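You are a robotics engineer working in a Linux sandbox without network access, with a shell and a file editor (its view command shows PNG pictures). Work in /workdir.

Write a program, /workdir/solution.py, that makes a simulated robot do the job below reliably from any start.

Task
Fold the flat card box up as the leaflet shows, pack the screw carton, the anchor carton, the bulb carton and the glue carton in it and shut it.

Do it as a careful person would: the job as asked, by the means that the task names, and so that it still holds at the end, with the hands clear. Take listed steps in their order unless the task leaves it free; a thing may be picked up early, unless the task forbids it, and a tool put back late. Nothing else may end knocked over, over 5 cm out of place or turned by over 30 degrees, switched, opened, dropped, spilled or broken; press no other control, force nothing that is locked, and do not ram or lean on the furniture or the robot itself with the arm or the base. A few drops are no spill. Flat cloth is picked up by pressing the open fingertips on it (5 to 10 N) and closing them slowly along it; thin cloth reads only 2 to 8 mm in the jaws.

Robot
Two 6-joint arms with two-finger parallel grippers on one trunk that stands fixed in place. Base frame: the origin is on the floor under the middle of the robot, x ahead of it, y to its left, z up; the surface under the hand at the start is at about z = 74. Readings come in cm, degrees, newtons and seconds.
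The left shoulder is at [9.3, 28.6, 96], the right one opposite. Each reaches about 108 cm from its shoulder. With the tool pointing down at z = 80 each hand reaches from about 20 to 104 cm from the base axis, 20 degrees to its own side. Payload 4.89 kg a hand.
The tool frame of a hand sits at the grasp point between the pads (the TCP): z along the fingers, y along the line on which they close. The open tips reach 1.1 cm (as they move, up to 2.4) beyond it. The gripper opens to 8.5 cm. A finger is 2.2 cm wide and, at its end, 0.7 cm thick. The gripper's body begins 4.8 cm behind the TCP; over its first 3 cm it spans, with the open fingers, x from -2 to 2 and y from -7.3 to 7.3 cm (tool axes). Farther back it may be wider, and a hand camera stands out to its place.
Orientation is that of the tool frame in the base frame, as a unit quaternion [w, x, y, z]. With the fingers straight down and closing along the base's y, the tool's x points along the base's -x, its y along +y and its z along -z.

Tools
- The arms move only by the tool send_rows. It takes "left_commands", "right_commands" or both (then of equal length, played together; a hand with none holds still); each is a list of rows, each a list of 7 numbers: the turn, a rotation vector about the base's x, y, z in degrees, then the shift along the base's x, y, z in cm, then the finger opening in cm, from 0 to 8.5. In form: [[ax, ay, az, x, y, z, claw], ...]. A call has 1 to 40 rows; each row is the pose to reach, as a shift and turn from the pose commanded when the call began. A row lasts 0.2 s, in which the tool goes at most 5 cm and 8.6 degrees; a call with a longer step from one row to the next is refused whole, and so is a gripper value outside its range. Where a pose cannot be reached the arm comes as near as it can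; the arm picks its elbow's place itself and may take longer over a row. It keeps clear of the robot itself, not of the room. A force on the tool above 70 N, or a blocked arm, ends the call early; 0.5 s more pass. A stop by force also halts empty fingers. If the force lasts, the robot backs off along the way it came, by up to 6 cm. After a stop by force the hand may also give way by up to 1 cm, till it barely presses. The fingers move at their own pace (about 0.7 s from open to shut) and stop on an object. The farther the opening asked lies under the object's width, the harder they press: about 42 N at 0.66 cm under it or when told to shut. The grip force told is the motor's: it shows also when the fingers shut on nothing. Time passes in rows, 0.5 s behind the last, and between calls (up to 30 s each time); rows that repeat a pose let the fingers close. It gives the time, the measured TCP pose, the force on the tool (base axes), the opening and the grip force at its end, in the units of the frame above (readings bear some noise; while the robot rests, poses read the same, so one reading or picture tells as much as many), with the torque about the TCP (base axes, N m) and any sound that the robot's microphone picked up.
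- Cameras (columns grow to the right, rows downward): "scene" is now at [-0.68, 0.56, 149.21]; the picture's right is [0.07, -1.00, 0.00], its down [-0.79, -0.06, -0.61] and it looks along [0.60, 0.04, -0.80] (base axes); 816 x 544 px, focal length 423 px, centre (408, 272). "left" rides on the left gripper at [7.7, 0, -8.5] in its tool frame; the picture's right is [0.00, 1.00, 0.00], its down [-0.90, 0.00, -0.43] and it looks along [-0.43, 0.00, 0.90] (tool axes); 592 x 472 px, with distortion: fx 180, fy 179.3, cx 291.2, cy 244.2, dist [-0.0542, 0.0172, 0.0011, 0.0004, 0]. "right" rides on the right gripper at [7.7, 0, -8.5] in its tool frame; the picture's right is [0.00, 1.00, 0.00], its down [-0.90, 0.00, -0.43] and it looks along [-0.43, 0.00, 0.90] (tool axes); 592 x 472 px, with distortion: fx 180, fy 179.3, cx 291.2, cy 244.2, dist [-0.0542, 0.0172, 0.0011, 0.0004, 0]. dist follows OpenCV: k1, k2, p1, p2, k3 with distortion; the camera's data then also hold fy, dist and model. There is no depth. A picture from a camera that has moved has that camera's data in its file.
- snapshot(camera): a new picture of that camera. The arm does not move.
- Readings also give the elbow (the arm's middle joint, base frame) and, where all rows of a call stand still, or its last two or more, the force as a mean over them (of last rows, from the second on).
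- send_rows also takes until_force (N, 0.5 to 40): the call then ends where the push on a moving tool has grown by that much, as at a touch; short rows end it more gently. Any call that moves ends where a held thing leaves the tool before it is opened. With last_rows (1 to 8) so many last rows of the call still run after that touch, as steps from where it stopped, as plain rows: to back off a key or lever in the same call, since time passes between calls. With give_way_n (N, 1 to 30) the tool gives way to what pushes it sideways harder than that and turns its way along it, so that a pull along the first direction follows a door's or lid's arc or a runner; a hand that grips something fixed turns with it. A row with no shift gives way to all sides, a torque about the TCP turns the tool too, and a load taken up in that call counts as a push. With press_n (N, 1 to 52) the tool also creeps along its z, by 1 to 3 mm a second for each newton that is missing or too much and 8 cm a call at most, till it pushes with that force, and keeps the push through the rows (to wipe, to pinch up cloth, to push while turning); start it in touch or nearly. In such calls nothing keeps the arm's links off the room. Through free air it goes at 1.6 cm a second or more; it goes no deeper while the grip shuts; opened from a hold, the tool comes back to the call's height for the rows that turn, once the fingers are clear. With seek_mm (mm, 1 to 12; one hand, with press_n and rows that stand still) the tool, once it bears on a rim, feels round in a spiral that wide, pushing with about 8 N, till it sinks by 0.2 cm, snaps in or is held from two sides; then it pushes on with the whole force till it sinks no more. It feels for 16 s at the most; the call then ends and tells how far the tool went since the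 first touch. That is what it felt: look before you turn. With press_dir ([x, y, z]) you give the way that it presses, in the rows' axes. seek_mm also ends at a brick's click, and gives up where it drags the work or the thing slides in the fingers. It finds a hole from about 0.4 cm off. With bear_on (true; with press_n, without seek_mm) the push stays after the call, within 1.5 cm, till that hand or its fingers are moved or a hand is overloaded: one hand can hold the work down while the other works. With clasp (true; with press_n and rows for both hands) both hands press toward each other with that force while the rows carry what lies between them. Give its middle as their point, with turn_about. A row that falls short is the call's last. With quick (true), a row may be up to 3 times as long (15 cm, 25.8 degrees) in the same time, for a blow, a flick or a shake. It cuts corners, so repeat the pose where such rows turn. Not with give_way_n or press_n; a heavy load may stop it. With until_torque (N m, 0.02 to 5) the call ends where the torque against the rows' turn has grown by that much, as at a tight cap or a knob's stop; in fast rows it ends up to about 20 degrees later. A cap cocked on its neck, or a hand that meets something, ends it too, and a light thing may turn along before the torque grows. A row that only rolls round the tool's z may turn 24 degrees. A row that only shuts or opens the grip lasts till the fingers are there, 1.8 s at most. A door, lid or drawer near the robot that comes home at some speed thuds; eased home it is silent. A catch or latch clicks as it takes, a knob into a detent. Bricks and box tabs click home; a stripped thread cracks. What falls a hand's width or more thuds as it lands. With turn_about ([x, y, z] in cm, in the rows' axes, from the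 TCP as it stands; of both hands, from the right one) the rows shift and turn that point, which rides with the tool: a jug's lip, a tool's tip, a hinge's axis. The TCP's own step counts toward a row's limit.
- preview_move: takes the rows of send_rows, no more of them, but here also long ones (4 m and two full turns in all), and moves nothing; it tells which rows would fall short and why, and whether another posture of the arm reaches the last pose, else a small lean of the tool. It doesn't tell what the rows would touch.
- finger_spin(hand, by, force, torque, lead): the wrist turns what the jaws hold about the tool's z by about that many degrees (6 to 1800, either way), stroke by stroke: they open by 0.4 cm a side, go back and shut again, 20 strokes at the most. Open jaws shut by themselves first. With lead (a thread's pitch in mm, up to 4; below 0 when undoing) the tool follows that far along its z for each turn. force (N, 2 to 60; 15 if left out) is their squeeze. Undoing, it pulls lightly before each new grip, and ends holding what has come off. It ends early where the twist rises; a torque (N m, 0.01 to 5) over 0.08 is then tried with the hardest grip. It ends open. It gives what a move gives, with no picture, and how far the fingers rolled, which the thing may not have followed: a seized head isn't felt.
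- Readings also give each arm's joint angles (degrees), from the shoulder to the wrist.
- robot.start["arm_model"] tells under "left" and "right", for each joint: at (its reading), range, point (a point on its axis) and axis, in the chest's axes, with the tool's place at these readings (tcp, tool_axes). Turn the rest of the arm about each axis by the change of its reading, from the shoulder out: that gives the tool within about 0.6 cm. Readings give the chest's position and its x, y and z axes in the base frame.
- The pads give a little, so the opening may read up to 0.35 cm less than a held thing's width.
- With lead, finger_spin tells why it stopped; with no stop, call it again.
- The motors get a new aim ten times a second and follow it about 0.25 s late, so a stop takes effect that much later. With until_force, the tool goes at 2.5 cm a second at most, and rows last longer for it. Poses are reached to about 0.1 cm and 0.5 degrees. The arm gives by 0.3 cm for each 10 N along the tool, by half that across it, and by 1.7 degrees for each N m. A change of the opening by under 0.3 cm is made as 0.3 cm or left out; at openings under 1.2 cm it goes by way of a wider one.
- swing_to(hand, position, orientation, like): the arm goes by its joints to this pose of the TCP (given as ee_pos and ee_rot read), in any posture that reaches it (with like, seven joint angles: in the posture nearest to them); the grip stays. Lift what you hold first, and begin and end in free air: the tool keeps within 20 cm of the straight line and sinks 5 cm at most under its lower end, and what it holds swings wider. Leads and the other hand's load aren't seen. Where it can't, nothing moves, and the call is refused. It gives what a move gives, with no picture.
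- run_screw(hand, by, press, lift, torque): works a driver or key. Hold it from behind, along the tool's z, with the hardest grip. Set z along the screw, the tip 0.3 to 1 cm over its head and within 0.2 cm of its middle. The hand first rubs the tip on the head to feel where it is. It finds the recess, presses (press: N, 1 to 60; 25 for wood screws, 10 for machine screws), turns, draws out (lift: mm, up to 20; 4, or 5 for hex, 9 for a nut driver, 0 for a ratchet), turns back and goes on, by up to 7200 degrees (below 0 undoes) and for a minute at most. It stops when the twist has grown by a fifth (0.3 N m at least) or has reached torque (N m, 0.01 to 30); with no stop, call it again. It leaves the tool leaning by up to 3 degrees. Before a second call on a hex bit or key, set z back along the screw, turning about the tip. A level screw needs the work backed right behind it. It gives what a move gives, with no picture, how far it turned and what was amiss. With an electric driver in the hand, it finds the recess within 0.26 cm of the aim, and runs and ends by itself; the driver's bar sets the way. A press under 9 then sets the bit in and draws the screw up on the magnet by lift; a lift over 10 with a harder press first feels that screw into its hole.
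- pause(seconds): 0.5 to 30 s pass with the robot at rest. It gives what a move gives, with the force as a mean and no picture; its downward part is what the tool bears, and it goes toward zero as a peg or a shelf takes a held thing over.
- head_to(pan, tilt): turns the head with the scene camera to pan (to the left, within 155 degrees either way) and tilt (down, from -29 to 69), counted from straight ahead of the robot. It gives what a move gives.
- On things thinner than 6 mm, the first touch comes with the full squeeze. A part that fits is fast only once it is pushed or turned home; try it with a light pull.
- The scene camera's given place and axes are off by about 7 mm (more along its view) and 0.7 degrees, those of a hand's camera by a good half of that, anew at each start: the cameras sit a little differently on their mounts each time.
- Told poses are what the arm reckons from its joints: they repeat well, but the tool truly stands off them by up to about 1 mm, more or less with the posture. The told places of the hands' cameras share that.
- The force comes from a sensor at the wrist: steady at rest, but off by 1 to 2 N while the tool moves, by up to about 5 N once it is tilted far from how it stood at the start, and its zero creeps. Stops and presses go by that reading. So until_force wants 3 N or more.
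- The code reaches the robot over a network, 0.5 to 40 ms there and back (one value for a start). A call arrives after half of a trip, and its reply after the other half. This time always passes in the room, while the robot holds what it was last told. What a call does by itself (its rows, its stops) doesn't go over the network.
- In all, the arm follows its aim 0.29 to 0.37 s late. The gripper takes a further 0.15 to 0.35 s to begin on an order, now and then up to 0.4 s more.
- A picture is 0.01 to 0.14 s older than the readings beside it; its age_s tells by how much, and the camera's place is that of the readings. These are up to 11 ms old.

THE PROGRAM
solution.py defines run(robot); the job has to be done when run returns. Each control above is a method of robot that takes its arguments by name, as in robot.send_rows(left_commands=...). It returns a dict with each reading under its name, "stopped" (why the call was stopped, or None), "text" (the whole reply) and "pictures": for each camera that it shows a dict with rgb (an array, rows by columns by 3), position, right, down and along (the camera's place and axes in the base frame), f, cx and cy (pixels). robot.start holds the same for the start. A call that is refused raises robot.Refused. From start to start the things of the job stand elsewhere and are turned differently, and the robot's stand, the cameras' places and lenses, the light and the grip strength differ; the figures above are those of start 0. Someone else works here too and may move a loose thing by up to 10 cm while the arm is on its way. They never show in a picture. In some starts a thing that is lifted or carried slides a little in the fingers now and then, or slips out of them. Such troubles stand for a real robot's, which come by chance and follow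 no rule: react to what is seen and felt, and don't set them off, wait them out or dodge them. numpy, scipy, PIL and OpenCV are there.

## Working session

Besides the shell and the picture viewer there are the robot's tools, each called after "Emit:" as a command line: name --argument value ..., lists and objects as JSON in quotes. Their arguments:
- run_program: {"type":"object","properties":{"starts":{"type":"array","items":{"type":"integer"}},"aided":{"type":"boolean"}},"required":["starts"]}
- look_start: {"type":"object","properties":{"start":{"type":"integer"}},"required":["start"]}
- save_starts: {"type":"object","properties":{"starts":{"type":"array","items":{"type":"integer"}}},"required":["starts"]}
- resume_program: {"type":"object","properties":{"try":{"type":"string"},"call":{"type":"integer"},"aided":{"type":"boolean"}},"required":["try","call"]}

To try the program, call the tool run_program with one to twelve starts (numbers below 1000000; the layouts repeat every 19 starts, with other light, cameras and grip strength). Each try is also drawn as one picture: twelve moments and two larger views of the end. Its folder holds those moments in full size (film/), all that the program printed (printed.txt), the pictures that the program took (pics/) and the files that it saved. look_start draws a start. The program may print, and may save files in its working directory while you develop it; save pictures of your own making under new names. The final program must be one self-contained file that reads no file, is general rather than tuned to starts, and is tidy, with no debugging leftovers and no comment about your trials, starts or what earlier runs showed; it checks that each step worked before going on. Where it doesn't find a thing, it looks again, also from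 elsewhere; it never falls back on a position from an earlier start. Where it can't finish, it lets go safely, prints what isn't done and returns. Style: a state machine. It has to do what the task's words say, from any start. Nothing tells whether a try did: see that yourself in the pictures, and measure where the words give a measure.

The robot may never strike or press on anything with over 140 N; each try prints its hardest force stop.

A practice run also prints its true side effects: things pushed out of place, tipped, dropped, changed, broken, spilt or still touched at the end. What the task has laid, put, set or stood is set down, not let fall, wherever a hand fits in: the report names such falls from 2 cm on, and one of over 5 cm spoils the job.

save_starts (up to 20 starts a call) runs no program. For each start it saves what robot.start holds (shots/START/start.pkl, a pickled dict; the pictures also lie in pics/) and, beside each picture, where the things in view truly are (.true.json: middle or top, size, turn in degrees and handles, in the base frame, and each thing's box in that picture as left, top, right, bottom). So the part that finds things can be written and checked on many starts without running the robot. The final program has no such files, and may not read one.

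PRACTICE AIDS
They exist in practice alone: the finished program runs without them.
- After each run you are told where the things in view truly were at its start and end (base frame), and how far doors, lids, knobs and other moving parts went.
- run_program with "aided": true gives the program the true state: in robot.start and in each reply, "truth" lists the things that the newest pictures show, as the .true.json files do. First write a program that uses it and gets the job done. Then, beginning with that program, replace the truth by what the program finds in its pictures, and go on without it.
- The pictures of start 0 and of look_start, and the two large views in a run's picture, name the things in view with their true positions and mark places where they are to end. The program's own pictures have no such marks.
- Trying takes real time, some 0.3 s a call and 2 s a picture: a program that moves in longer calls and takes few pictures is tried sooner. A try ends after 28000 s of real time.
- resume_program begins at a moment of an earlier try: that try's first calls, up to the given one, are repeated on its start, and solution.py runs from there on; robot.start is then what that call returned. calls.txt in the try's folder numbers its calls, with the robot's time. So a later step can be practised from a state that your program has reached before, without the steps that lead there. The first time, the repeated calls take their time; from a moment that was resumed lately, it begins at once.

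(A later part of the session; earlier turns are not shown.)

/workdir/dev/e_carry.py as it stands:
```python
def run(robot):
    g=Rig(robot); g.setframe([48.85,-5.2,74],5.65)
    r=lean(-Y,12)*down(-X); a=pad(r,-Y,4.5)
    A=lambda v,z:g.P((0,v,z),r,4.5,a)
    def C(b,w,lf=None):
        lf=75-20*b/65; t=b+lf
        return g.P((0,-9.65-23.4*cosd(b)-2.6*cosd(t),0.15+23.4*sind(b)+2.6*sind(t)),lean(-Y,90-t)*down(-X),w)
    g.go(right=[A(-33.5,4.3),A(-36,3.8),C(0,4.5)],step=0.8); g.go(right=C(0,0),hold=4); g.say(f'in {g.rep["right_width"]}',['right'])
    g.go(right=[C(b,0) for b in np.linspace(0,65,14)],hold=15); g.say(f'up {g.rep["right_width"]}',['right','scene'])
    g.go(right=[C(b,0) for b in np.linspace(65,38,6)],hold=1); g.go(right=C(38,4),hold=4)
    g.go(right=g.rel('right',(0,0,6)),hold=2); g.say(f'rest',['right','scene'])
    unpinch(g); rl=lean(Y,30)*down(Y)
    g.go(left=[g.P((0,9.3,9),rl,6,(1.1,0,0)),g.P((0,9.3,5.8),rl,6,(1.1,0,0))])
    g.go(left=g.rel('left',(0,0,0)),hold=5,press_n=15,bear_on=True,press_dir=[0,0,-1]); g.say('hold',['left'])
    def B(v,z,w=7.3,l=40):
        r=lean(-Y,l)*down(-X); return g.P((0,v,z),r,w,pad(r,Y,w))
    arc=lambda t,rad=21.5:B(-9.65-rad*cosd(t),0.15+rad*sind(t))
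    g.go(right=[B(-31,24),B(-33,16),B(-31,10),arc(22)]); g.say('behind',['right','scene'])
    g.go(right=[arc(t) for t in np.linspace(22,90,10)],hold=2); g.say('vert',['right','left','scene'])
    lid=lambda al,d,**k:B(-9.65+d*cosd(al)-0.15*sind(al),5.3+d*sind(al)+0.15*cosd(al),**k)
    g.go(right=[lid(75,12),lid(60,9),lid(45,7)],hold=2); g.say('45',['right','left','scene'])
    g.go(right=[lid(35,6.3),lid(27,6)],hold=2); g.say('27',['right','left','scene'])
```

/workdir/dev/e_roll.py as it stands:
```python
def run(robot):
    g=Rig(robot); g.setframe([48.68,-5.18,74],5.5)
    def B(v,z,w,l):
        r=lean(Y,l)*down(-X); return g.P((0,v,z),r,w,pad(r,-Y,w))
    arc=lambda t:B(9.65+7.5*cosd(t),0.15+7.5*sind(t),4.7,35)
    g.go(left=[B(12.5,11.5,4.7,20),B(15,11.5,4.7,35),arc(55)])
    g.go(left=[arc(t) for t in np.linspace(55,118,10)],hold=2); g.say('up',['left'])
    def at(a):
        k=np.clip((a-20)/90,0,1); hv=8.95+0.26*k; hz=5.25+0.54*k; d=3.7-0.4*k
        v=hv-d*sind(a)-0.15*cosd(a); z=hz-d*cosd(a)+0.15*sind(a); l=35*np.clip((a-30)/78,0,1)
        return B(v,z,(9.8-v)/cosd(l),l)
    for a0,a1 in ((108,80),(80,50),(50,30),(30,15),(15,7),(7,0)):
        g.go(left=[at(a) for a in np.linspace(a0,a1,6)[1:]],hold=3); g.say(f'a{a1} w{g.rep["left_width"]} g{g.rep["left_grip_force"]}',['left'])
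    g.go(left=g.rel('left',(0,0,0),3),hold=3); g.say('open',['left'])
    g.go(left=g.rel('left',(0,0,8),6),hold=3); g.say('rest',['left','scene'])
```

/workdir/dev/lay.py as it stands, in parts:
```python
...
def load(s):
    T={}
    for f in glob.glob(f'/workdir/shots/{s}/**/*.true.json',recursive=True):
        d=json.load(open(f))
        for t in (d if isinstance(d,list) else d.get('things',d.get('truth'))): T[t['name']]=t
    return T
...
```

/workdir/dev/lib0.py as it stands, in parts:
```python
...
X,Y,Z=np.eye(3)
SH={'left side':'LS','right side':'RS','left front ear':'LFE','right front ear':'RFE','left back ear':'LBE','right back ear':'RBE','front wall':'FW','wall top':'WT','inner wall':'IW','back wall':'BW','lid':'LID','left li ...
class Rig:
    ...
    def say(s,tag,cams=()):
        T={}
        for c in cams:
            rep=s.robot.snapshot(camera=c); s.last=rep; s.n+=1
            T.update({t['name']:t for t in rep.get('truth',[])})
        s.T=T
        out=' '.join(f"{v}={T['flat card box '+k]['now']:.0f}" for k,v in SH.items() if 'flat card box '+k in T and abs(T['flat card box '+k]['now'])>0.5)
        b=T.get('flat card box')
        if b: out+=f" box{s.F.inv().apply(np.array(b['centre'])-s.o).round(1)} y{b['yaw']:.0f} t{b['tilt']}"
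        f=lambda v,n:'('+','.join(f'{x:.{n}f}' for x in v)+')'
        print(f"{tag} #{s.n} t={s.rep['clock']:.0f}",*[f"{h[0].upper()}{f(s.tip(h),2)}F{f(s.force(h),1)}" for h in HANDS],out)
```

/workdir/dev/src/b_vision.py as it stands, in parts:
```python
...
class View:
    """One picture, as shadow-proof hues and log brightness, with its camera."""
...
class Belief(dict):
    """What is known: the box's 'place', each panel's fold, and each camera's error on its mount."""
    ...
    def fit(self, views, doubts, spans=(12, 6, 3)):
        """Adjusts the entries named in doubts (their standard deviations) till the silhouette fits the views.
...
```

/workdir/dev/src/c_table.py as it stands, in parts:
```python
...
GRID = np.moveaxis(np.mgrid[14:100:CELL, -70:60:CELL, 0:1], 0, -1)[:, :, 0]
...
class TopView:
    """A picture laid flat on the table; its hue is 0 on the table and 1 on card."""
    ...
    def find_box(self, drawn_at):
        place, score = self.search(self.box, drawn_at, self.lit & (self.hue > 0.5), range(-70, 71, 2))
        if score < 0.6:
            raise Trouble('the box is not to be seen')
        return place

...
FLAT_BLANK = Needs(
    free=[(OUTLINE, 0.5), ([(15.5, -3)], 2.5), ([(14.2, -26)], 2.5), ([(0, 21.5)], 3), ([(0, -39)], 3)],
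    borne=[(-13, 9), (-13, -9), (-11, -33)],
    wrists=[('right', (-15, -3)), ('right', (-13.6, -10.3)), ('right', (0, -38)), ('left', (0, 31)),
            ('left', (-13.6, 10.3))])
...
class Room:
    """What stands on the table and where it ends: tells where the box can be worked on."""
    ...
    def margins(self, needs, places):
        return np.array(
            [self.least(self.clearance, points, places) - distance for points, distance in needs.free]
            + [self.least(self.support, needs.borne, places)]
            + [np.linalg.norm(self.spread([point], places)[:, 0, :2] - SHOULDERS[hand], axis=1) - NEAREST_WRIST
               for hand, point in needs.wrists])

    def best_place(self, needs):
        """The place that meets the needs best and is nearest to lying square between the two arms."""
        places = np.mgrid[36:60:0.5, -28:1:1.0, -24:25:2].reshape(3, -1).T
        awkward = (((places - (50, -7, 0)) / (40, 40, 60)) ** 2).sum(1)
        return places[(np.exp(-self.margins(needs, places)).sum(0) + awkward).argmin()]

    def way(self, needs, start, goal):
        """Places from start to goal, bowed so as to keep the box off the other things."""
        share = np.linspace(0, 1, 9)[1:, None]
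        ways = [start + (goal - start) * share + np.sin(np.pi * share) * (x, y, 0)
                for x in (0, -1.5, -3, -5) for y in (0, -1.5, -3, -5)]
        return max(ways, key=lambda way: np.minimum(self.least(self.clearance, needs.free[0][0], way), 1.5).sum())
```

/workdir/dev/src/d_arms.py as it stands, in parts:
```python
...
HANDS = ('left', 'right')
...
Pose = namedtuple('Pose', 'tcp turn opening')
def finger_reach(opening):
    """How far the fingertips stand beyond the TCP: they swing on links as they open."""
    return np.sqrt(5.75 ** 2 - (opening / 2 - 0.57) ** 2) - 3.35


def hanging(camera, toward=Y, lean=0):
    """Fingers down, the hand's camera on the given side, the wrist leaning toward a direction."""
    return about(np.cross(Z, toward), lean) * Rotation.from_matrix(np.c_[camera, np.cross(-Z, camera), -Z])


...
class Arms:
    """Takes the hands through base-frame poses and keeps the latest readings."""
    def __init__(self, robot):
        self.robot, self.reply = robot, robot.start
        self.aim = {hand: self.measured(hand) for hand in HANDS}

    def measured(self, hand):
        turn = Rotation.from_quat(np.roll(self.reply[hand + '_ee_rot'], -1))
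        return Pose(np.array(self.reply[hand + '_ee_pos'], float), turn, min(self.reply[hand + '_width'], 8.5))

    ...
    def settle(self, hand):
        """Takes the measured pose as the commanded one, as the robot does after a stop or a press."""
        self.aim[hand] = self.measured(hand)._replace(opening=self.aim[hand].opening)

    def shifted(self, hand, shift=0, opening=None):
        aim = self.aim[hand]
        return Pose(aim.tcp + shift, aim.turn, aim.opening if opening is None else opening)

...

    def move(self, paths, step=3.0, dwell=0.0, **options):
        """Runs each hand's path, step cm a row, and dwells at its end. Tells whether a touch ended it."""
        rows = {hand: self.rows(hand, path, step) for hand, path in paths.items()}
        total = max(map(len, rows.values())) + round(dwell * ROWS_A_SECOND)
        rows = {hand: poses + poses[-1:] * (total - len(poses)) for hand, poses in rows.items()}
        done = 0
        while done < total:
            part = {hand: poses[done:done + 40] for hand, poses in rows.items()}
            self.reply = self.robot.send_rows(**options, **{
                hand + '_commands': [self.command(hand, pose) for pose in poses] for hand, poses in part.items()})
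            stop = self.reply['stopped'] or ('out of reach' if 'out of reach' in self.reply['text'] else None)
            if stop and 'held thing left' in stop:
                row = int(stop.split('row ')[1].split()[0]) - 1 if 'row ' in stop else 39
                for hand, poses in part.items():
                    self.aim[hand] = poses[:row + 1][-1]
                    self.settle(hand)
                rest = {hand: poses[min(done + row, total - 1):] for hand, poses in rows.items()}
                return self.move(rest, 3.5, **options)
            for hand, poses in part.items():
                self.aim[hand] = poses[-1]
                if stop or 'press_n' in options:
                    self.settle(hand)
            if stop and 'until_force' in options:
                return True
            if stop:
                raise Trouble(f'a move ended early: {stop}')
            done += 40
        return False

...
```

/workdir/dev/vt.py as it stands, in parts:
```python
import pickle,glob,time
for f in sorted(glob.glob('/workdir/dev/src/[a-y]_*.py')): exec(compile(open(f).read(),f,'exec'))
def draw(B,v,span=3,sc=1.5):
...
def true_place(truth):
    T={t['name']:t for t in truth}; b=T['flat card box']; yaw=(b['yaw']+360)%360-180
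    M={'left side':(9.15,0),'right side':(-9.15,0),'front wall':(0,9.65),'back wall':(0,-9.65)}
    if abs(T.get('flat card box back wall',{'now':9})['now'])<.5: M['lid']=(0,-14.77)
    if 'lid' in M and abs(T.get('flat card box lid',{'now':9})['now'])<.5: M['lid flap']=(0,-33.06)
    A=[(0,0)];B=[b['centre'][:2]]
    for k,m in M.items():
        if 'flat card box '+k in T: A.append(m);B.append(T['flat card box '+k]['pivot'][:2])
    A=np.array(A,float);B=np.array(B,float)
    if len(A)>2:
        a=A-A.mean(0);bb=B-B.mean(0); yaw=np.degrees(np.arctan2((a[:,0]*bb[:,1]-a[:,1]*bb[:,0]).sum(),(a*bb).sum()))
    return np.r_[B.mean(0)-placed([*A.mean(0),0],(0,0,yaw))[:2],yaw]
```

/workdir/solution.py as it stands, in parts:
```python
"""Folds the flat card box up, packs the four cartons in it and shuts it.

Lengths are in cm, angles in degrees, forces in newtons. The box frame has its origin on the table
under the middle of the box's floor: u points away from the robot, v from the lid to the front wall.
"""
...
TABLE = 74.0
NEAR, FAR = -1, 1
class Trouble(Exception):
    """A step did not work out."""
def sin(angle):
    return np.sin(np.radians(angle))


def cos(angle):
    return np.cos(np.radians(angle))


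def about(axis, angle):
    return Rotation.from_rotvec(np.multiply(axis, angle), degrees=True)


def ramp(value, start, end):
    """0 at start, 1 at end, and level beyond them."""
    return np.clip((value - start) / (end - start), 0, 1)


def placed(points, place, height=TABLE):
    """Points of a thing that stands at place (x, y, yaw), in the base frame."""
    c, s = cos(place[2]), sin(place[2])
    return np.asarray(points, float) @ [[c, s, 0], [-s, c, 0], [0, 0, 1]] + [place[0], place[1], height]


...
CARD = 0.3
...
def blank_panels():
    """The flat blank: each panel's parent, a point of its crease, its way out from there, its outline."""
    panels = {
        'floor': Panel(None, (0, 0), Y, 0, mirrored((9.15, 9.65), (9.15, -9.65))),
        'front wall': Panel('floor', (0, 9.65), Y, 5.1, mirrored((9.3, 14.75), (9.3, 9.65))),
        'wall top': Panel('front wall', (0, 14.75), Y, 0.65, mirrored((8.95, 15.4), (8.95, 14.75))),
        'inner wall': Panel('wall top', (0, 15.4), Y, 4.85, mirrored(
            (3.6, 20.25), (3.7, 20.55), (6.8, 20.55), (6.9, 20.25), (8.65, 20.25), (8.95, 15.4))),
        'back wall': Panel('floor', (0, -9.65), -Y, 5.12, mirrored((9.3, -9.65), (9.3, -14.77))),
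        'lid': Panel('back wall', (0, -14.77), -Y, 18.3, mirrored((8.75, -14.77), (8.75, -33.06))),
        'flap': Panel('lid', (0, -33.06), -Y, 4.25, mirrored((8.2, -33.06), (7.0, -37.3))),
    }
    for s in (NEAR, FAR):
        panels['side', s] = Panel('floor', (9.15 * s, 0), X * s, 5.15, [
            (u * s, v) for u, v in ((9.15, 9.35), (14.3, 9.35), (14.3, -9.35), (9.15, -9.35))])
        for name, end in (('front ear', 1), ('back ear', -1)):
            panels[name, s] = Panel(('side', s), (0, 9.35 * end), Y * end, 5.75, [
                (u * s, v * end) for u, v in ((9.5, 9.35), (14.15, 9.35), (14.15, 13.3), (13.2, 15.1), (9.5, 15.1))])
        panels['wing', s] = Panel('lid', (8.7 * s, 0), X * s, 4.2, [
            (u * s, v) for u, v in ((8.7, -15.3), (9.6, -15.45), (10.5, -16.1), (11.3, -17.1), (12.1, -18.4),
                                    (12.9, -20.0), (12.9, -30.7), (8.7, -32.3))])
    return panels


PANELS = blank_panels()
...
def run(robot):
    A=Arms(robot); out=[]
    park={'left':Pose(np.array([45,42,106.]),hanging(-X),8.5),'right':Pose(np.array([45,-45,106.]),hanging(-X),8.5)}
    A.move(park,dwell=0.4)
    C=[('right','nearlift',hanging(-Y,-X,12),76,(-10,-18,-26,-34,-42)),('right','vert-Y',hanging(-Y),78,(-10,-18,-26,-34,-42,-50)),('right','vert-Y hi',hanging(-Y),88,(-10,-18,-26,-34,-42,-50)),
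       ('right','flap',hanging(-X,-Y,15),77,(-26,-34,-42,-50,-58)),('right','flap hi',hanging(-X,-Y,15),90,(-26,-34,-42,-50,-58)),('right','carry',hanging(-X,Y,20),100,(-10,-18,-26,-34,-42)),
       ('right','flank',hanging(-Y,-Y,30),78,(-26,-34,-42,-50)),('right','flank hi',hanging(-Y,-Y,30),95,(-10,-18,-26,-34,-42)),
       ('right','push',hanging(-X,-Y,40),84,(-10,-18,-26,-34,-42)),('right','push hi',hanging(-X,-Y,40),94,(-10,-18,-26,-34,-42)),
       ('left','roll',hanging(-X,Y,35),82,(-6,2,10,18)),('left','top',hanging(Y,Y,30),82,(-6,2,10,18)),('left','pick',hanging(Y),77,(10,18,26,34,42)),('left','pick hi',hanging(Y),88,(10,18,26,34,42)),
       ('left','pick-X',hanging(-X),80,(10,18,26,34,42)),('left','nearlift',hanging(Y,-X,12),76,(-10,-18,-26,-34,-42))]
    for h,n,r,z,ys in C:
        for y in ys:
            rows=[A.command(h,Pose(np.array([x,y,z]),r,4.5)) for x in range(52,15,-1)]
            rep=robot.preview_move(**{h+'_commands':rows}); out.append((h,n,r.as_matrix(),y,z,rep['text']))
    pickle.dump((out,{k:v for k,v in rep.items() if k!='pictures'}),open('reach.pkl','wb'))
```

```bash
cd /workdir/dev; python - <<'E'
s=open('src/c_table.py').read()
a=s.index("    def best_place"); b=s.index("    def way(")
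s=s[:a]+'''    def best_place(self, needs, liked):
        """The place that meets the needs well and is nearest to the liked one."""
        places = np.mgrid[36:60:0.5, -26:1:1.0, -24:25:2].reshape(3, -1).T
        off = (((places - liked) / (30, 30, 45)) ** 2).sum(1)
        return places[(np.exp(-self.margins(needs, places)).sum(0) + off).argmin()]

'''+s[b:]
open('src/c_table.py','w').write(s)
s=open('src/d_arms.py').read()
s=s.replace("        self.aim = {hand: self.measured(hand) for hand in HANDS}\n","        self.aim = {hand: self.measured(hand) for hand in HANDS}\n        self.clicks = 0\n")
s=s.replace("dwell=0.0, **options):","dwell=0.0, carrying=False, **options):")
s=s.replace("            stop = self.reply['stopped'] or","            self.clicks += self.reply['text'].count('click')\n            stop = self.reply['stopped'] or")
s=s.replace("""            if stop and 'held thing left' in stop:
""","""            lost = stop and 'held thing left' in stop
            if lost and not carrying:
""").replace("if stop and 'until_force' in options:","if self.reply['stopped'] and not lost and 'until_force' in options:")
open('src/d_arms.py','w').write(s)
E
cat > src/e_skills.py <<'E'
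# ---------------------------------------------------------------- working on the box

OWN_SIDE = {'left': Y, 'right': -Y}
PARKED = {'left': (40, 42, 106), 'right': (40, -45, 106)}
MOUNT_DOUBT = np.array([0.4, 0.4, 0.4, 0.5, 0.5, 0.5])
FINGER_WIDTH = 2.2


def arc(centre, out, radius, angle):
    """The point that has swung up by an angle from lying a radius out from the centre."""
    return np.asarray(centre, float) + radius * (out * cos(angle) + Z * sin(angle))


def crease_of(name, v=0):
    return np.array([*PANELS[name].crease, CARD / 2]) + v * Y


class Skills:
    """Looking at the box, holding it, sliding it and folding its panels; points are in the box frame."""

    def __init__(self, robot):
        self.robot, self.arms, self.belief = robot, Arms(robot), Belief()
        self.room = None

    # poses and readings

    def box_turn(self):
        return about(Z, self.belief['place'][2])

    def pose(self, point, turn, opening=0.0, offset=(0, 0)):
        """The pose that has the middle of the fingertips, or a spot offset from it, at a point."""
        turn = self.box_turn() * turn
        return Pose(placed(point, self.belief['place']) - turn.apply([*offset, finger_reach(opening)]), turn, opening)

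    def pad(self, point, turn, opening, side):
        """The pose that has the tip of one pad, the one on the given side, at a point."""
        return self.pose(point, turn, opening, (0, np.sign(turn.apply(Y) @ side) * opening / 2))

    def flanks(self, point, turn, opening, side):
        """The pose that has both fingertips' narrow edges on the given side at a point."""
        return self.pose(point, turn, opening, (np.sign(turn.apply(X) @ side) * FINGER_WIDTH / 2, 0))

    def lag(self, hand, pose):
        """How far the hand stands off a pose."""
        return self.box_turn().inv().apply(self.arms.measured(hand).tcp - pose.tcp)

    def force(self, hand):
        return self.box_turn().inv().apply(self.arms.force(hand))

    def over(self, hand, pose, height=9):
        """A path up, across and down to a pose."""
        def raised(p):
            return p._replace(tcp=np.maximum(p.tcp, (-np.inf, -np.inf, TABLE + height + finger_reach(0))))

        return [raised(self.arms.aim[hand]), raised(pose), pose]

    def go(self, hand, path, **options):
        return self.arms.move({hand: path}, **options)

    # looking

    def view(self, camera):
        return View(camera, self.robot.snapshot(camera=camera)['pictures'][camera])

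    def park(self, *hands):
        self.arms.move({hand: self.over(hand, Pose(np.array(PARKED[hand], float), hanging(-X), 8.5), 20)
                        for hand in hands}, dwell=0.4)

    def stand_back(self, left=4, right=-14):
        """Both hands go up over the box's middle line, each camera looking at it from its own end."""
        self.arms.move({hand: self.over(hand, self.pose((0, v, 12), hanging(OWN_SIDE[hand], OWN_SIDE[hand], 12), 8))
                        for hand, v in zip(HANDS, (left, right))}, dwell=0.4)

    def look(self, *unsure):
        """Finds the box's place anew, and the folds of the panels named."""
        views = [self.view(camera) for camera in ('scene', *HANDS)]
        self.belief.update_from(views, unsure)

    # holding

    def hold(self, hand, point, lean=20, force=40):
        """Presses the box down at a point, and goes on pressing."""
        side = OWN_SIDE[hand]
        self.go(hand, self.over(hand, self.flanks(np.add(point, 0.15 * Z), hanging(side, side, lean), 6, side)))
        self.bear(hand, force)

    def bear(self, hand, force, dwell=1):
        self.go(hand, self.arms.shifted(hand), dwell=dwell, press_n=force, press_dir=[0, 0, -1], bear_on=True)

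    def let_go(self, hand):
        self.go(hand, self.arms.shifted(hand, 3 * Z), step=1, dwell=0.2)
        self.arms.settle(hand)

    def slide_box(self, needs, liked):
        """Slides the box under the right hand's fingertips to where it has the room that it needs."""
        goal = self.room.best_place(needs, liked)
        enough = min(self.room.margins(needs, goal).min() - 0.5, 1.5)
        for _ in range(6):
            start = self.belief['place']
            if self.room.margins(needs, start).min() > enough and abs(start[2] - goal[2]) < 8:
                return
            share = min(1, 18 / max(abs(goal[2] - start[2]), 1e-6), 10 / np.linalg.norm((goal - start)[:2]))
            grip = (0, -4, CARD), hanging(-X), 8
            self.arms.move({'left': self.over('left', self.pose((0, 24, 14), hanging(Y, Y, 12), 8)),
                            'right': self.over('right', self.pose((0, -16, 10), *grip[1:]))})
            self.go('right', self.over('right', self.pose((0, -4, CARD + 0.15), *grip[1:])), dwell=0.2)
            self.go('right', self.arms.shifted('right'), dwell=1, press_n=7)
            path = []
            for place in self.room.way(needs, start, start + (goal - start) * share):
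                self.belief['place'] = place
                path.append(self.pose(*grip))
            self.go('right', path, step=0.5, press_n=7)
            self.let_go('right')
            self.stand_back(4, -20)
            self.look()
        raise Trouble('the box would not slide to where there is room')

    # folding

    def lift_edge(self, hand, name, crease, turn, opening, length, angle, slack=0.0):
        """Raises a flat panel: a pad pushes on its edge toward the crease and swings up about that."""
        out = PANELS[name].out
        foot = crease * (1, 1, 0)

        def at(radius, height, swing=0):
            return self.pad(arc(foot + height * Z, out, radius, swing), turn, opening, out)

        self.go(hand, self.over(hand, at(length + 0.8, 0.6)), dwell=0.4)
        idle = self.force(hand)
        height = 0.0
        if self.go(hand, at(length + 0.8, -0.6), step=0.12, until_force=4):
            height = self.lag(hand, at(length + 0.8, 0))[2] - 0.06
        if height > 0.22:
            raise Trouble(f'something lies beside the {name}')
        radius = length - 0.5
        for _ in range(3):
            self.go(hand, at(radius, height), step=0.2, dwell=0.4)
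            push = (self.force(hand) - idle) @ out
            if push > 13:
                break
            radius -= min(0.5, (15 - push) / 19)
        self.go(hand, [at(radius + slack * t / angle, height, t) for t in np.linspace(0, angle, 21)[1:]], dwell=0.4)
        self.note('lift', height, radius - length, push, self.force(hand) - idle)

    def overfold(self, hand, name, v, camera, angle, dwell):
        """Folds a panel far enough past upright for it to stand when it has sprung back."""
        panel, crease = PANELS[name], crease_of(name, v)
        turn, opening = hanging(camera, panel.out, 9), 7.5

        def at(t):
            radius = panel.length - 0.85 - 0.35 * ramp(t, 50, 90)
            return self.pad(arc(arc(crease, panel.out, radius, t), panel.out, CARD / 2, t - 90), turn, opening, panel.out)

        start = self.belief[name]
        if start < 15:
            self.lift_edge(hand, name, crease, turn, opening, panel.length, 50)
        else:
            behind = arc(crease, panel.out, panel.length, start) + panel.out * 1.2
            self.go(hand, self.over(hand, self.pad(behind * (1, 1, 0.55), turn, opening, panel.out)))
        self.go(hand, [at(t) for t in np.linspace(max(55, start - 10), angle, 16)], dwell=dwell)
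        self.note('over', self.force(hand))
        self.go(hand, [at(t) for t in np.linspace(angle, 0.38 * angle, 8)])
        self.go(hand, self.arms.shifted(hand, 4 * Z))


E
cat > src/f_job.py <<'E'
# ---------------------------------------------------------------- the job

SLOTS = {'screw': (-2.7, -4.2), 'anchor': (2.7, 3.8), 'bulb': (3.3, -3.7), 'glue': (-3.3, 3.3)}


class Job(Skills):
    """The states: each does its step, checks it and names the next."""

    def find_blank(self):
        self.park(*HANDS)
        views = [self.view('scene')]
        self.belief['place'] = GRID.mean((0, 1))
        self.belief['place'] = TopView(views[0], self.belief).find_box(self.belief['place'])
        for hand, spots in (('right', ((-24, 17, -X), (6, 14, -X), (-6, 19, -Y), (-24, 11, -Y))),
                            ('left', ((8, 13, -X), (-8, 20, -X), (-6, 19, Y), (8, 10, Y)))):
            for v, height, camera in spots:
                self.go(hand, self.pose((1, v, height), hanging(camera), 8.5), dwell=0.4)
                views.append(self.view(hand))
            self.park(hand)
        self.belief.fit(views[1:], {'place': (2, 2, 3)}, (24, 16, 8))
        self.belief.fit(views[:1], {'scene': 2 * MOUNT_DOUBT}, (18, 10))
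        agreeing, _ = self.belief.fit(views, {'place': (1, 1, 2), 'scene': MOUNT_DOUBT, 'left': MOUNT_DOUBT,
                                              'right': MOUNT_DOUBT}, (14, 8, 4, 3))
        self.note('agree', agreeing)
        if agreeing < 900:
            raise Trouble('the cameras do not agree on where the blank lies')
        self.room = Room(TopView(views[0], self.belief))
        return 'make_room'

    def make_room(self):
        self.slide_box(FLAT_BLANK, (50, -7, 0))
        return 'fold_sides'

    def fold_sides(self):
        self.stand_back()
        for s in (NEAR, FAR):
            self.hold('left', (-2 * s, 6, CARD))
            self.overfold('right', ('side', s), -3, -Y, 168, 5)
            self.let_go('left')
            self.belief.update({('side', s): 90, ('front ear', s): -35, ('back ear', s): -35})
            self.stand_back()
            self.look(('side', s), ('front ear', s), ('back ear', s))
        return 'fold_ears'

    def fold_ears(self):
        for name, hand, holder, end in (('front ear', 'left', 'right', 1), ('back ear', 'right', 'left', -1)):
            self.stand_back(13, -13)
            self.hold(holder, (0, -4 * end, CARD))
            for s in (NEAR, FAR):
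                self.sweep_ear(hand, s, end, 154, 4)
                self.belief[name, s] = 88
            self.let_go(holder)
            self.stand_back(9 - 5 * end, -9 - 5 * end)
            self.look((name, NEAR), (name, FAR), ('side', NEAR), ('side', FAR))
        return 'raise_front'

    def sweep_ear(self, hand, s, end, angle, dwell):
        """One finger sweeps the ear round from outside while the other backs the side wall."""
        turn = hanging(OWN_SIDE[hand])
        path = [self.pose((s * u, end * v, 2.6), turn) for u, v in ((13.6, 10.3), (12.6, 12), (11, 13.4))]
        for t in np.linspace(0, angle, 12):
            inner = 9.15 - 3.6 * sin(t) + CARD / 2 * cos(t)
            outer = np.interp(t, (0, 20, 100, 125), (9.3, 10.3, 10.3, 9.3))
            v = 9.3 + 3.6 * cos(t) + CARD / 2 * sin(t) + FINGER_WIDTH / 2
            path.append(self.pose((s * (inner + outer) / 2, end * v, 2.6), turn, outer - inner))
        self.go(hand, self.over(hand, path[0], 7.5))
        self.go(hand, path[1:], dwell=dwell)
        self.note('ear', self.force(hand))
        self.go(hand, path[:-9:-1])
        self.go(hand, self.arms.shifted(hand, 5 * Z))

    def raise_front(self):
        def at(point, lean=20):
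            return self.pad(point, hanging(-X, Y, lean), 4.5, Y)

        def round_foot(t):
            return at(arc(crease_of('front wall'), Y, 6.7, t))

        def round_top(k):
            return at(arc((0, 9.65, 5.25), Y, 3.3 + 0.9 * k, 168 + 47 * k), 20 - 20 * k)

        self.stand_back(18, -13)
        self.hold('right', (0, -5, CARD))
        self.lift_edge('left', 'inner wall', crease_of('wall top'), hanging(-X, Y, 12), 4.5, 5.6, 60, slack=0.4)
        self.go('left', [at((0, 16.3, 4), 12), at((0, 15.7, 3.1))], step=0.5, dwell=0.2)
        self.peek('slide')
        path = [round_foot(t) for t in np.linspace(28, 118, 18)] + [round_top(k) for k in np.linspace(0, 0.6, 6)]
        self.go('left', path, dwell=3)
        self.peek('top')
        self.go('left', path[:10:-1] + [at((0, 16, 8))])
        self.peek('rest')
        return 'roll_front'

    def roll_front(self):
        def at(point, opening, lean):
            return self.pad(point, hanging(-X, Y, lean), opening, -Y)

        def inside(gap):
            """The inner finger on the inner wall, which is this angle off the front wall; the outer one backs that."""
            k, lean = ramp(gap, 20, 110), 35 * ramp(gap, 30, 108)
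            point = arc(arc((0, 8.95 + 0.26 * k, 5.25 + 0.54 * k), -Y, 3.7 - 0.4 * k, gap - 90), -Y, CARD / 2, gap)
            return at(point, (9.8 - point[1]) / cos(lean), lean)

        self.go('left', [at((0, 12.5, 11.5), 4.7, 20), at((0, 15, 11.5), 4.7, 35)]
                + [at(arc(crease_of('front wall'), Y, 7.5, t), 4.7, 35) for t in np.linspace(55, 118, 10)], dwell=0.4)
        self.peek('up')
        self.go('left', [inside(gap) for gap in np.linspace(104, 15, 28)], dwell=0.6)
        self.peek('a15')
        self.go('left', self.pose((0, 9.05, 2.05), hanging(-X), 1.3), dwell=0.6)
        self.go('left', self.pose((0, 9.25, 2.05), hanging(-X)), dwell=1)
        self.peek('b')
        self.go('left', self.pose((0, 9.3, 1.5), hanging(-X)), dwell=1)
        self.peek('c')
        self.go('left', self.arms.shifted('left', opening=3), dwell=0.6)
        self.hold('left', (0, 9.3, 5.7), 30, 25)
        self.bear('left', 25, 3)
        self.peek('press')
        self.let_go('left')
        self.let_go('right')
        self.belief.update({'front wall': 90, 'wall top': 90, 'inner wall': 90})
        self.stand_back(4, -24)
        self.look(('side', NEAR), ('side', FAR))
        return 'raise_back'

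    def raise_back(self):
        def carried(t, opening=0):
            """The outer pad on the flap, with the lid swung up by t."""
            flap = 65 + 30 * ramp(t, 0, 60)
            tip = arc(arc(crease_of('back wall'), -Y, 23.4 - 0.15 * ramp(t, 40, 100), t), -Y, 2.4, flap)
            return self.pad(arc(tip, -Y, CARD / 2, flap - 90), hanging(-X, -Y, 90 - flap), opening, -Y)

        self.hold('left', (0, 3, CARD))
        self.lift_edge('right', 'flap', crease_of('flap'), hanging(-X, -Y, 12), 4.5, 4.25, 50)
        self.go('right', carried(0, 3), step=0.4)
        self.go('right', carried(0), step=0.4, dwell=0.8)
        self.peek('pinched')
        self.go('right', [carried(t) for t in np.linspace(0, 100, 21)], dwell=0.6)
        self.peek('up')
        self.go('right', [carried(t) for t in np.linspace(100, 0, 21)], dwell=3)
        self.peek('down')
        self.let_go('left')
        self.peek('unheld')
        self.go('right', carried(0, 4), dwell=0.6)
        self.go('right', self.pose((0, -42, 14), hanging(-X, -Y, 25), 4), dwell=1)
        self.peek('free')
        return None

    def note(self, *a):
        pass

    def peek(self, *a):
        pass


def run(robot):
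    job, state = Job(robot), 'find_blank'
    while state:
        state = getattr(job, state)()
E
cat > src/z_debug.py <<'E'

# ================================================================ development hook
import pickle, base64, traceback
SHORT = {('side',1):('left side','S+'),('side',-1):('right side','S-'),('front ear',1):('left front ear','FE+'),('front ear',-1):('right front ear','FE-'),
 ('back ear',1):('left back ear','BE+'),('back ear',-1):('right back ear','BE-'),'front wall':('front wall','FW'),'wall top':('wall top','WT'),'inner wall':('inner wall','IW'),
 'back wall':('back wall','BW'),'lid':('lid','LID'),('wing',1):('left lid wing','W+'),('wing',-1):('right lid wing','W-'),'flap':('lid flap','LF')}
def fmt(v):
    if isinstance(v,np.ndarray): return '('+','.join(f'{x:.2f}'.rstrip('0').rstrip('.') if abs(x)<1 else f'{x:.1f}' for x in v)+')'
    return f'{v:.2f}' if isinstance(v,float) else str(v)
def print(*a):
    with open('log.txt','a') as f: f.write(' '.join(map(fmt,a))+'\n')
def true_place(T):
    b=T['flat card box']; yaw=(b['yaw']+360)%360-180
    M={'left side':(9.15,0),'right side':(-9.15,0),'front wall':(0,9.65),'back wall':(0,-9.65)}
    A=[(0,0)];B=[b['centre'][:2]]
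    for k,m in M.items():
        if 'flat card box '+k in T: A.append(m);B.append(T['flat card box '+k]['pivot'][:2])
    A=np.array(A,float);B=np.array(B,float)
    if len(A)>2:
        a=A-A.mean(0);bb=B-B.mean(0); yaw=np.degrees(np.arctan2((a[:,0]*bb[:,1]-a[:,1]*bb[:,0]).sum(),(a*bb).sum()))
    return np.r_[B.mean(0)-placed([*A.mean(0),0],(0,0,yaw))[:2],yaw]
class Spy:
    def __init__(s,robot): s.r=robot; s.start=robot.start; s.Refused=robot.Refused; s.n=OFFSET; s.T={}; s.shots=[]; s.clock=0
    def __getattr__(s,k):
        def f(**kw):
            rep=getattr(s.r,k)(**kw); s.n+=1; s.clock=rep.get('clock',s.clock)
            if k=='snapshot':
                c=kw['camera']; s.T.update({t['name']:t for t in rep.get('truth',[])}); s.shots.append((s.n,c,{a:b for a,b in rep['pictures'][c].items() if a!='rgb'},rep.get('truth',[])))
            extra=[l[:130] for l in rep['text'].split('\n') if l.startswith(('heard','stopped')) or 'reach' in l]
            extra=[l for l in extra if not('until_force' in kw and l.startswith('stopped') and 'limit' not in l and 'held' not in l) and not('held thing' in l and not VERBOSE)]
            if extra: print('   !',f'#{s.n}',extra)
            return rep
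        return f
LOOKS=[]; STATES=[]; LAST={}
def folds_of(T): return {k:T['flat card box '+n]['now'] for k,(n,_) in SHORT.items() if 'flat card box '+n in T}
def changed(T):
    F=folds_of(T); out=' '.join(f'{SHORT[k][1]}={a:.0f}' for k,a in F.items() if abs(a-LAST.get(k,0))>1.4)
    LAST.update({k:a for k,a in F.items() if abs(a-LAST.get(k,0))>1.4}); return out
def off(job,T):
    if 'flat card box' not in T: return ''
    d=true_place(T)-job.belief['place']; d[:2]=placed([*d[:2],0],(0,0,-job.belief['place'][2]))[:2]; t=T['flat card box']['tilt']
    return 'off'+fmt(d)+(f' tilt{t}' if t else '')
Plain=Job
class Job(Plain):
    def note(s,*a): print('  ',*a)
    def peek(s,tag,cams=('left','right')):
        if not PEEK: return
        s.robot.T={}
        for c in cams: s.view(c)
        r=s.arms.reply; print('  .',tag,f'#{s.robot.n}','L',s.force('left').round(),r['left_width'],'R',s.force('right').round(),r['right_width'],changed(s.robot.T),off(s,s.robot.T))
    def look(s,*unsure,**kw):
        s.robot.T={}; n=len(s.robot.shots); before=dict(s.belief); err=None; out=None
        try: out=super().look(*unsure,**kw)
        except Trouble as e: err=e
        T=s.robot.T; LOOKS.append((before,unsure,s.robot.shots[n:],dict(s.belief)))
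        print('  look',f'#{s.robot.n}',s.belief['place'],off(s,T),'saw',*[f'{SHORT[k][1]}={s.belief[k]:.0f}' for k in unsure],'| true',changed(T),err or '')
        if CHEAT:
            s.belief.update(folds_of(T))
            if 'flat card box' in T and np.abs(true_place(T)-s.belief['place'])[:2].max()>0.3: s.belief['place']=true_place(T)
        elif err: raise err
        return out
def wrap(name):
    def f(s):
        print(f'== {name} #{s.robot.n} t={s.robot.clock:.0f}')
        STATES.append((s.robot.n,name,pickle.dumps(({k:v for k,v in s.__dict__.items() if k not in('robot','arms','belief','room')},dict(s.belief),s.room and {k:(v.astype(np.float16) if getattr(v,'ndim',0)==2 else v) for k,v in s.room.__dict__.items()},{h:s.arms.aim[h].opening for h in HANDS}))))
        if name==STOP: raise SystemExit
        return getattr(Plain,name)(s)
    return f
for _n in STATE_NAMES: setattr(Job,_n,wrap(_n))
plain_run=run
def run(robot):
    spy=Spy(robot)
    if RESUME:
        import zlib
        name,blob=RESUME; d,b,room,op=pickle.loads(zlib.decompress(base64.b64decode(blob)))
        def first(s):
            s.__dict__.update(d); s.belief.update(b); s.room=Room.__new__(Room); s.room.__dict__.update({k:(v.astype(float) if getattr(v,'ndim',0)==2 else v) for k,v in room.items()})
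            for h in HANDS: s.arms.aim[h]=s.arms.aim[h]._replace(opening=op[h])
            return name
        Job.find_blank=first
    try: plain_run(spy)
    except SystemExit: pass
    except Exception: print(traceback.format_exc()[-900:])
    print('END',f'#{spy.n} t={spy.clock:.0f}')
    pickle.dump((LOOKS,STATES,spy.shots),open('dev.pkl','wb'))
E
cat > build.py <<'E'
"""build.py [final] [cheat] [peek] [stop=state] [resume=run:state[:k]]"""
import sys,glob,re,pickle,base64,zlib
A=dict((a.split('=')+[True])[:2] for a in sys.argv[1:])
s=''.join(open(f).read() for f in sorted(glob.glob('/workdir/dev/src/[a-y]_*.py')))
if 'final' in A:
    s=re.sub(r'\n    def (note|peek)\(self, \*a\):\n        pass\n','',s); s=re.sub(r'\n *self\.(note|peek)\(.*','',s)
else:
    names=sorted({'find_blank'}|{n for n in re.findall(r"'([a-z_]+)'",s[s.index('class Job'):]) if f'def {n}(self)' in s}); R=None; off=0
    if 'resume' in A:
        r,st,*k=A['resume'].split(':'); d=glob.glob(f'/workdir/runs/{r}*')[0] if '_' not in r else f'/workdir/runs/{r}'
        off,name,blob=[x for x in pickle.load(open(d+'/dev.pkl','rb'))[1] if x[1]==st][int(k[0]) if k else 0]
        R=(A.get('as',name),base64.b64encode(zlib.compress(blob)).decode()); print('resume',d,'call',off)
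    s+=f"\nCHEAT={'cheat' in A}; PEEK={'peek' in A}; VERBOSE={'verbose' in A}; STOP={A.get('stop')!r}; OFFSET={off}; STATE_NAMES={names}\nRESUME={R!r}\n"+open('/workdir/dev/src/z_debug.py').read()
open('/workdir/solution.py','w').write(s); compile(s,'solution.py','exec')
E
python - <<'E'
s=open('/workdir/dev/src/b_vision.py').read()
s=s.rstrip()+'''

    def update_from(self, views, unsure):
        self.fit(views[:1], {'place': (2, 2, 4)}, (14, 7))
        self.fit(views, {'place': (1, 1, 2), **{name: 20 for name in unsure}}, (14, 8, 4, 3))


'''
open('/workdir/dev/src/b_vision.py','w').write(s)
E
cat > L <<'E'
#!/bin/bash
n=${1:-$(ls /workdir/runs | tail -1 | cut -d_ -f1)}; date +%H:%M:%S
for d in /workdir/runs/${n}*; do echo "##### $(basename $d)"; cat $d/log.txt 2>/dev/null || cat $d/printed.txt; done
E
python build.py cheat peek
```

```text
(no output)
```

Emit:
run_program --starts '[3,6,16]' --aided true

```text
start 3: the program ran to its end; ended at 147 s after 74 calls; force stops 0; side effects: none; picture: runs/037_start3/film.png
truly, at the start (base frame, cm): flat card box middle [54.8, -14.4, 74.1], turned 141.0 degrees; screw carton middle [48.7, 28.8, 75.9], turned 47.0 degrees; flat card box inside top [54.7, -14.6, 74.3], turned 141.0 degrees; anchor carton middle [54.2, 24.2, 75.9], turned 50.0 degrees; bulb carton middle [59.7, 19.6, 76.2], turned 53.0 degrees; glue carton middle [65.3, 15.0, 75.8], turned 47.0 degrees; goods board middle [57.0, 21.9, 74.4], turned 50.0 degrees; flat card box left side middle [63.9, -21.9, 74.1], turned to 0.0 degrees (shut 90.0, open 0.0); flat card box front wall middle [62.5, -5.0, 74.1], turned to -0.0 degrees (shut 90.0, open 0.0); flat card box wall top middle [64.4, -2.7, 74.1], turned to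 -0.0 degrees (shut 90.0, open 0.0); flat card box left front ear middle [71.6, -12.4, 74.1], turned to -0.0 degrees (shut 90.0, open 0.0); flat card box inner wall middle [66.2, -0.5, 74.1], turned to 0.0 degrees (shut 90.0, open 0.0); flat card box right side middle [45.7, -7.0, 74.1], turned to 0.0 degrees (shut 90.0, open 0.0); flat card box back wall middle [47.1, -23.9, 74.1], turned to -0.0 degrees (shut 90.0, open 0.0); box leaflet middle [85.3, -3.9, 87.3], turned -93.0 degrees; flat card box right front ear middle [53.5, 2.4, 74.1], turned to -0.0 degrees (shut 90.0, open 0.0)
truly, at the end (base frame, cm): flat card box middle [53.2, -14.0, 74.2], turned 147.0 degrees; screw carton middle [48.7, 28.8, 75.9], turned 47.0 degrees; flat card box inside top [53.1, -14.2, 74.3], turned 147.0 degrees; anchor carton middle [54.2, 24.2, 75.9], turned 50.0 degrees; bulb carton middle [59.7, 19.6, 76.2], turned 53.0 degrees; glue carton middle [65.3, 15.0, 75.8], turned 47.0 degrees; flat card box lid middle [40.1, -34.0, 74.1], turned to 0.0 degrees (shut 90.0, open 0.0); flat card box left lid wing middle [48.8, -40.2, 74.2], turned to 0.0 degrees (shut 90.0, open 0.0); flat card box back wall middle [46.5, -24.3, 74.1], turned to -0.0 degrees (shut 90.0, open 0.0); flat card box front wall middle [59.9, -3.8, 74.2], turned to 0.0 degrees (shut 90.0, open 0.0); flat card box right side middle [43.4, -7.6, 74.2], turned to 0.0 degrees (shut 90.0, open 0.0); flat card box left back ear middle [56.3, -30.6, 74.2], turned to 0.0 degrees (shut 90.0, open 0.0); flat card box wall top middle [61.5, -1.4, 74.2], turned to -0.0 degrees (shut 90.0, open 0.0); flat card box right front ear middle [50.1, 2.6, 74.2], turned to 0.0 degrees (shut 90.0, open 0.0); flat card box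 inner wall middle [63.0, 1.0, 74.2], turned to -0.0 degrees (shut 90.0, open 0.0); flat card box left side middle [63.0, -20.5, 74.2], turned to 0.0 degrees (shut 90.0, open 0.0)
truly, parts that move: flat card box left side turns from 90 (shut) to 0 (open) degrees: 0 at the start, 0 to 0 on the way, 0 at the end; flat card box front wall turns from 90 (shut) to 0 (open) degrees: -0 at the start, -0 to -0 on the way, 0 at the end; flat card box wall top turns from 90 (shut) to 0 (open) degrees: -0 at the start, -0 to -0 on the way, -0 at the end; flat card box left front ear turns from 90 (shut) to 0 (open) degrees: -0 at the start, -0 to -0 on the way, 0 at the end; flat card box inner wall turns from 90 (shut) to 0 (open) degrees: 0 at the start, 0 to 0 on the way, -0 at the end; flat card box right side turns from 90 (shut) to 0 (open) degrees: 0 at the start, 0 to 0 on the way, 0 at the end; flat card box back wall turns from 90 (shut) to 0 (open) degrees: -0 at the start, -0 to -0 on the way, -0 at the end; flat card box right front ear turns from 90 (shut) to 0 (open) degrees: -0 at the start, -0 to -0 on the way, 0 at the end

start 6: the program ran to its end; ended at 359 s after 180 calls; force stops 0; side effects: none; picture: runs/037_start6/film.png
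truly, at the start (base frame, cm): flat card box middle [42.0, -18.3, 74.1], turned 167.0 degrees; screw carton middle [51.3, 18.3, 75.9], turned -111.0 degrees; flat card box inside top [42.0, -18.4, 74.3], turned 167.0 degrees; anchor carton middle [44.4, 20.6, 75.9], turned -108.0 degrees; bulb carton middle [37.6, 22.8, 76.2], turned -105.0 degrees; glue carton middle [30.8, 25.1, 75.8], turned -111.0 degrees; box leaflet middle [68.5, -22.6, 87.3], turned -94.0 degrees; flat card box left front ear middle [56.3, -9.0, 74.1], turned to -0.0 degrees (shut 90.0, open 0.0); flat card box left side middle [53.5, -21.0, 74.1], turned to 0.0 degrees (shut 90.0, open 0.0); flat card box front wall middle [44.9, -6.4, 74.1], turned to -0.0 degrees (shut 90.0, open 0.0); flat card box wall top middle [45.5, -3.6, 74.1], turned to -0.0 degrees (shut 90.0, open 0.0); flat card box inner wall middle [46.2, -0.8, 74.1], turned to 0.0 degrees (shut 90.0, open 0.0); flat card box left back ear middle [50.6, -32.8, 74.1], turned to 0.0 degrees (shut 90.0, open 0.0); goods board middle [41.0, 21.7, 74.4], turned -108.0 degrees; flat card box back wall middle [39.2, -30.2, 74.1], turned to -0.0 degrees (shut 90.0, open 0.0); flat card box right front ear middle [33.5, -3.7, 74.1], turned to -0.0 degrees (shut 90.0, open 0.0)
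truly, at the end (base frame, cm): flat card box middle [41.1, -10.5, 74.2], turned 175.0 degrees; screw carton middle [51.3, 18.3, 75.9], turned -111.0 degrees; flat card box inside top [41.1, -10.7, 74.3], turned 175.0 degrees; anchor carton middle [44.4, 20.6, 75.9], turned -108.0 degrees; bulb carton middle [37.6, 22.8, 76.2], turned -105.0 degrees; glue carton middle [30.8, 25.1, 75.8], turned -111.0 degrees; flat card box inner wall middle [42.1, 0.2, 80.2], turned to 42.4 degrees (shut 90.0, open 0.0); flat card box front wall middle [42.1, 0.8, 76.1], turned to 49.5 degrees (shut 90.0, open 0.0); flat card box left side middle [50.2, -11.3, 76.7], turned to 91.2 degrees (shut 90.0, open 0.0); flat card box left front ear middle [48.1, -1.7, 76.6], turned to 88.8 degrees (shut 90.0, open 0.0); flat card box wall top middle [42.3, 2.4, 78.4], turned to 52.7 degrees (shut 90.0, open 0.0); flat card box right side middle [29.5, -9.5, 74.8], turned to 13.9 degrees (shut 90.0, open 0.0); flat card box left back ear middle [46.6, -20.4, 76.6], turned to 89.1 degrees (shut 90.0, open 0.0); flat card box back wall middle [40.1, -22.7, 74.1], turned to -0.0 degrees (shut 90.0, open 0.0); flat card box right front ear middle [30.6, 2.7, 74.8], turned to 0.1 degrees (shut 90.0, open 0.0); flat card box lid flap middle [38.2, -45.3, 75.1], turned to 27.5 degrees (shut 90.0, open 0.0)
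truly, parts that move: flat card box left front ear turns from 90 (shut) to 0 (open) degrees: -0 at the start, -69.3 to 154.5 on the way, 88.8 at the end; flat card box left side turns from 90 (shut) to 0 (open) degrees: 0 at the start, 0 to 158.1 on the way, 91.2 at the end; flat card box front wall turns from 90 (shut) to 0 (open) degrees: -0 at the start, -0 to 90.5 on the way, 49.5 at the end; flat card box wall top turns from 90 (shut) to 0 (open) degrees: -0 at the start, -0 to 97.4 on the way, 52.7 at the end; flat card box inner wall turns from 90 (shut) to 0 (open) degrees: 0 at the start, 0 to 75.9 on the way, 42.4 at the end; flat card box left back ear turns from 90 (shut) to 0 (open) degrees: 0 at the start, -69.3 to 154.3 on the way, 89.1 at the end; flat card box back wall turns from 90 (shut) to 0 (open) degrees: -0 at the start, -0 to 0.1 on the way, -0 at the end; flat card box right front ear turns from 90 (shut) to 0 (open) degrees: -0 at the start, -0 to 0.1 on the way, 0.1 at the end

start 16: the program ran to its end; ended at 154 s after 75 calls; force stops 0; side effects: none; picture: runs/037_start16/film.png
truly, at the start (base frame, cm): flat card box middle [37.6, -9.3, 74.1], turned -160.0 degrees; screw carton middle [34.4, 30.0, 75.9], turned 38.0 degrees; flat card box inside top [37.6, -9.5, 74.3], turned -160.0 degrees; anchor carton middle [39.1, 24.5, 75.9], turned 41.0 degrees; bulb carton middle [43.9, 19.1, 76.2], turned 44.0 degrees; glue carton middle [48.6, 13.6, 75.8], turned 38.0 degrees; goods board middle [41.5, 21.8, 74.4], turned 41.0 degrees; flat card box left side middle [48.6, -5.2, 74.1], turned to 0.0 degrees (shut 90.0, open 0.0); flat card box left back ear middle [52.7, -16.7, 74.1], turned to 0.0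 degrees (shut 90.0, open 0.0); box leaflet middle [72.4, -26.4, 87.3], turned -102.0 degrees; flat card box left front ear middle [44.3, 6.2, 74.1], turned to -0.0 degrees (shut 90.0, open 0.0); flat card box back wall middle [41.8, -20.8, 74.1], turned to -0.0 degrees (shut 90.0, open 0.0); flat card box left lid wing middle [56.0, -28.4, 74.1], turned to 0.0 degrees (shut 90.0, open 0.0); flat card box front wall middle [33.3, 2.2, 74.1], turned to -0.0 degrees (shut 90.0, open 0.0); flat card box wall top middle [32.3, 4.9, 74.1], turned to -0.0 degrees (shut 90.0, open 0.0); flat card box lid middle [45.8, -31.7, 74.1], turned to 0.0 degrees (shut 90.0, open 0.0)
truly, at the end (base frame, cm): flat card box middle [43.9, -16.1, 74.2], turned -179.0 degrees; screw carton middle [34.4, 30.0, 75.9], turned 38.0 degrees; flat card box inside top [43.9, -16.3, 74.3], turned -179.0 degrees; anchor carton middle [39.1, 24.5, 75.9], turned 41.0 degrees; bulb carton middle [43.9, 19.1, 76.2], turned 44.0 degrees; glue carton middle [48.6, 13.6, 75.8], turned 38.0 degrees; flat card box lid middle [44.4, -40.0, 74.1], turned to -0.0 degrees (shut 90.0, open 0.0); flat card box right lid wing middle [33.7, -40.6, 74.2], turned to 0.0 degrees (shut 90.0, open 0.0); flat card box back wall middle [44.2, -28.3, 74.2], turned to 0.0 degrees (shut 90.0, open 0.0); flat card box front wall middle [43.7, -3.9, 74.2], turned to 0.0 degrees (shut 90.0, open 0.0); flat card box left side middle [55.7, -15.9, 74.2], turned to 0.0 degrees (shut 90.0, open 0.0); flat card box right back ear middle [32.5, -28.5, 74.2], turned to 0.0 degrees (shut 90.0, open 0.0); flat card box wall top middle [43.6, -1.0, 74.2], turned to -0.0 degrees (shut 90.0, open 0.0); flat card box left front ear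 middle [55.4, -3.6, 74.2], turned to 0.0 degrees (shut 90.0, open 0.0); flat card box right side middle [32.2, -16.3, 74.2], turned to 0.0 degrees (shut 90.0, open 0.0); flat card box inner wall middle [43.6, 1.9, 74.2], turned to -0.0 degrees (shut 90.0, open 0.0)
truly, parts that move: flat card box left side turns from 90 (shut) to 0 (open) degrees: 0 at the start, 0 to 0 on the way, 0 at the end; flat card box left back ear turns from 90 (shut) to 0 (open) degrees: 0 at the start, 0 to 0 on the way, 0 at the end; flat card box left front ear turns from 90 (shut) to 0 (open) degrees: -0 at the start, -0 to -0 on the way, 0 at the end; flat card box back wall turns from 90 (shut) to 0 (open) degrees: -0 at the start, -0 to -0 on the way, 0 at the end; flat card box left lid wing turns from 90 (shut) to 0 (open) degrees: 0 at the start, 0 to 0 on the way, 0 at the end; flat card box front wall turns from 90 (shut) to 0 (open) degrees: -0 at the start, -0 to -0 on the way, 0 at the end; flat card box wall top turns from 90 (shut) to 0 (open) degrees: -0 at the start, -0 to -0 on the way, -0 at the end; flat card box lid turns from 90 (shut) to 0 (open) degrees: 0 at the start, 0 to 0 on the way, -0 at the end
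```

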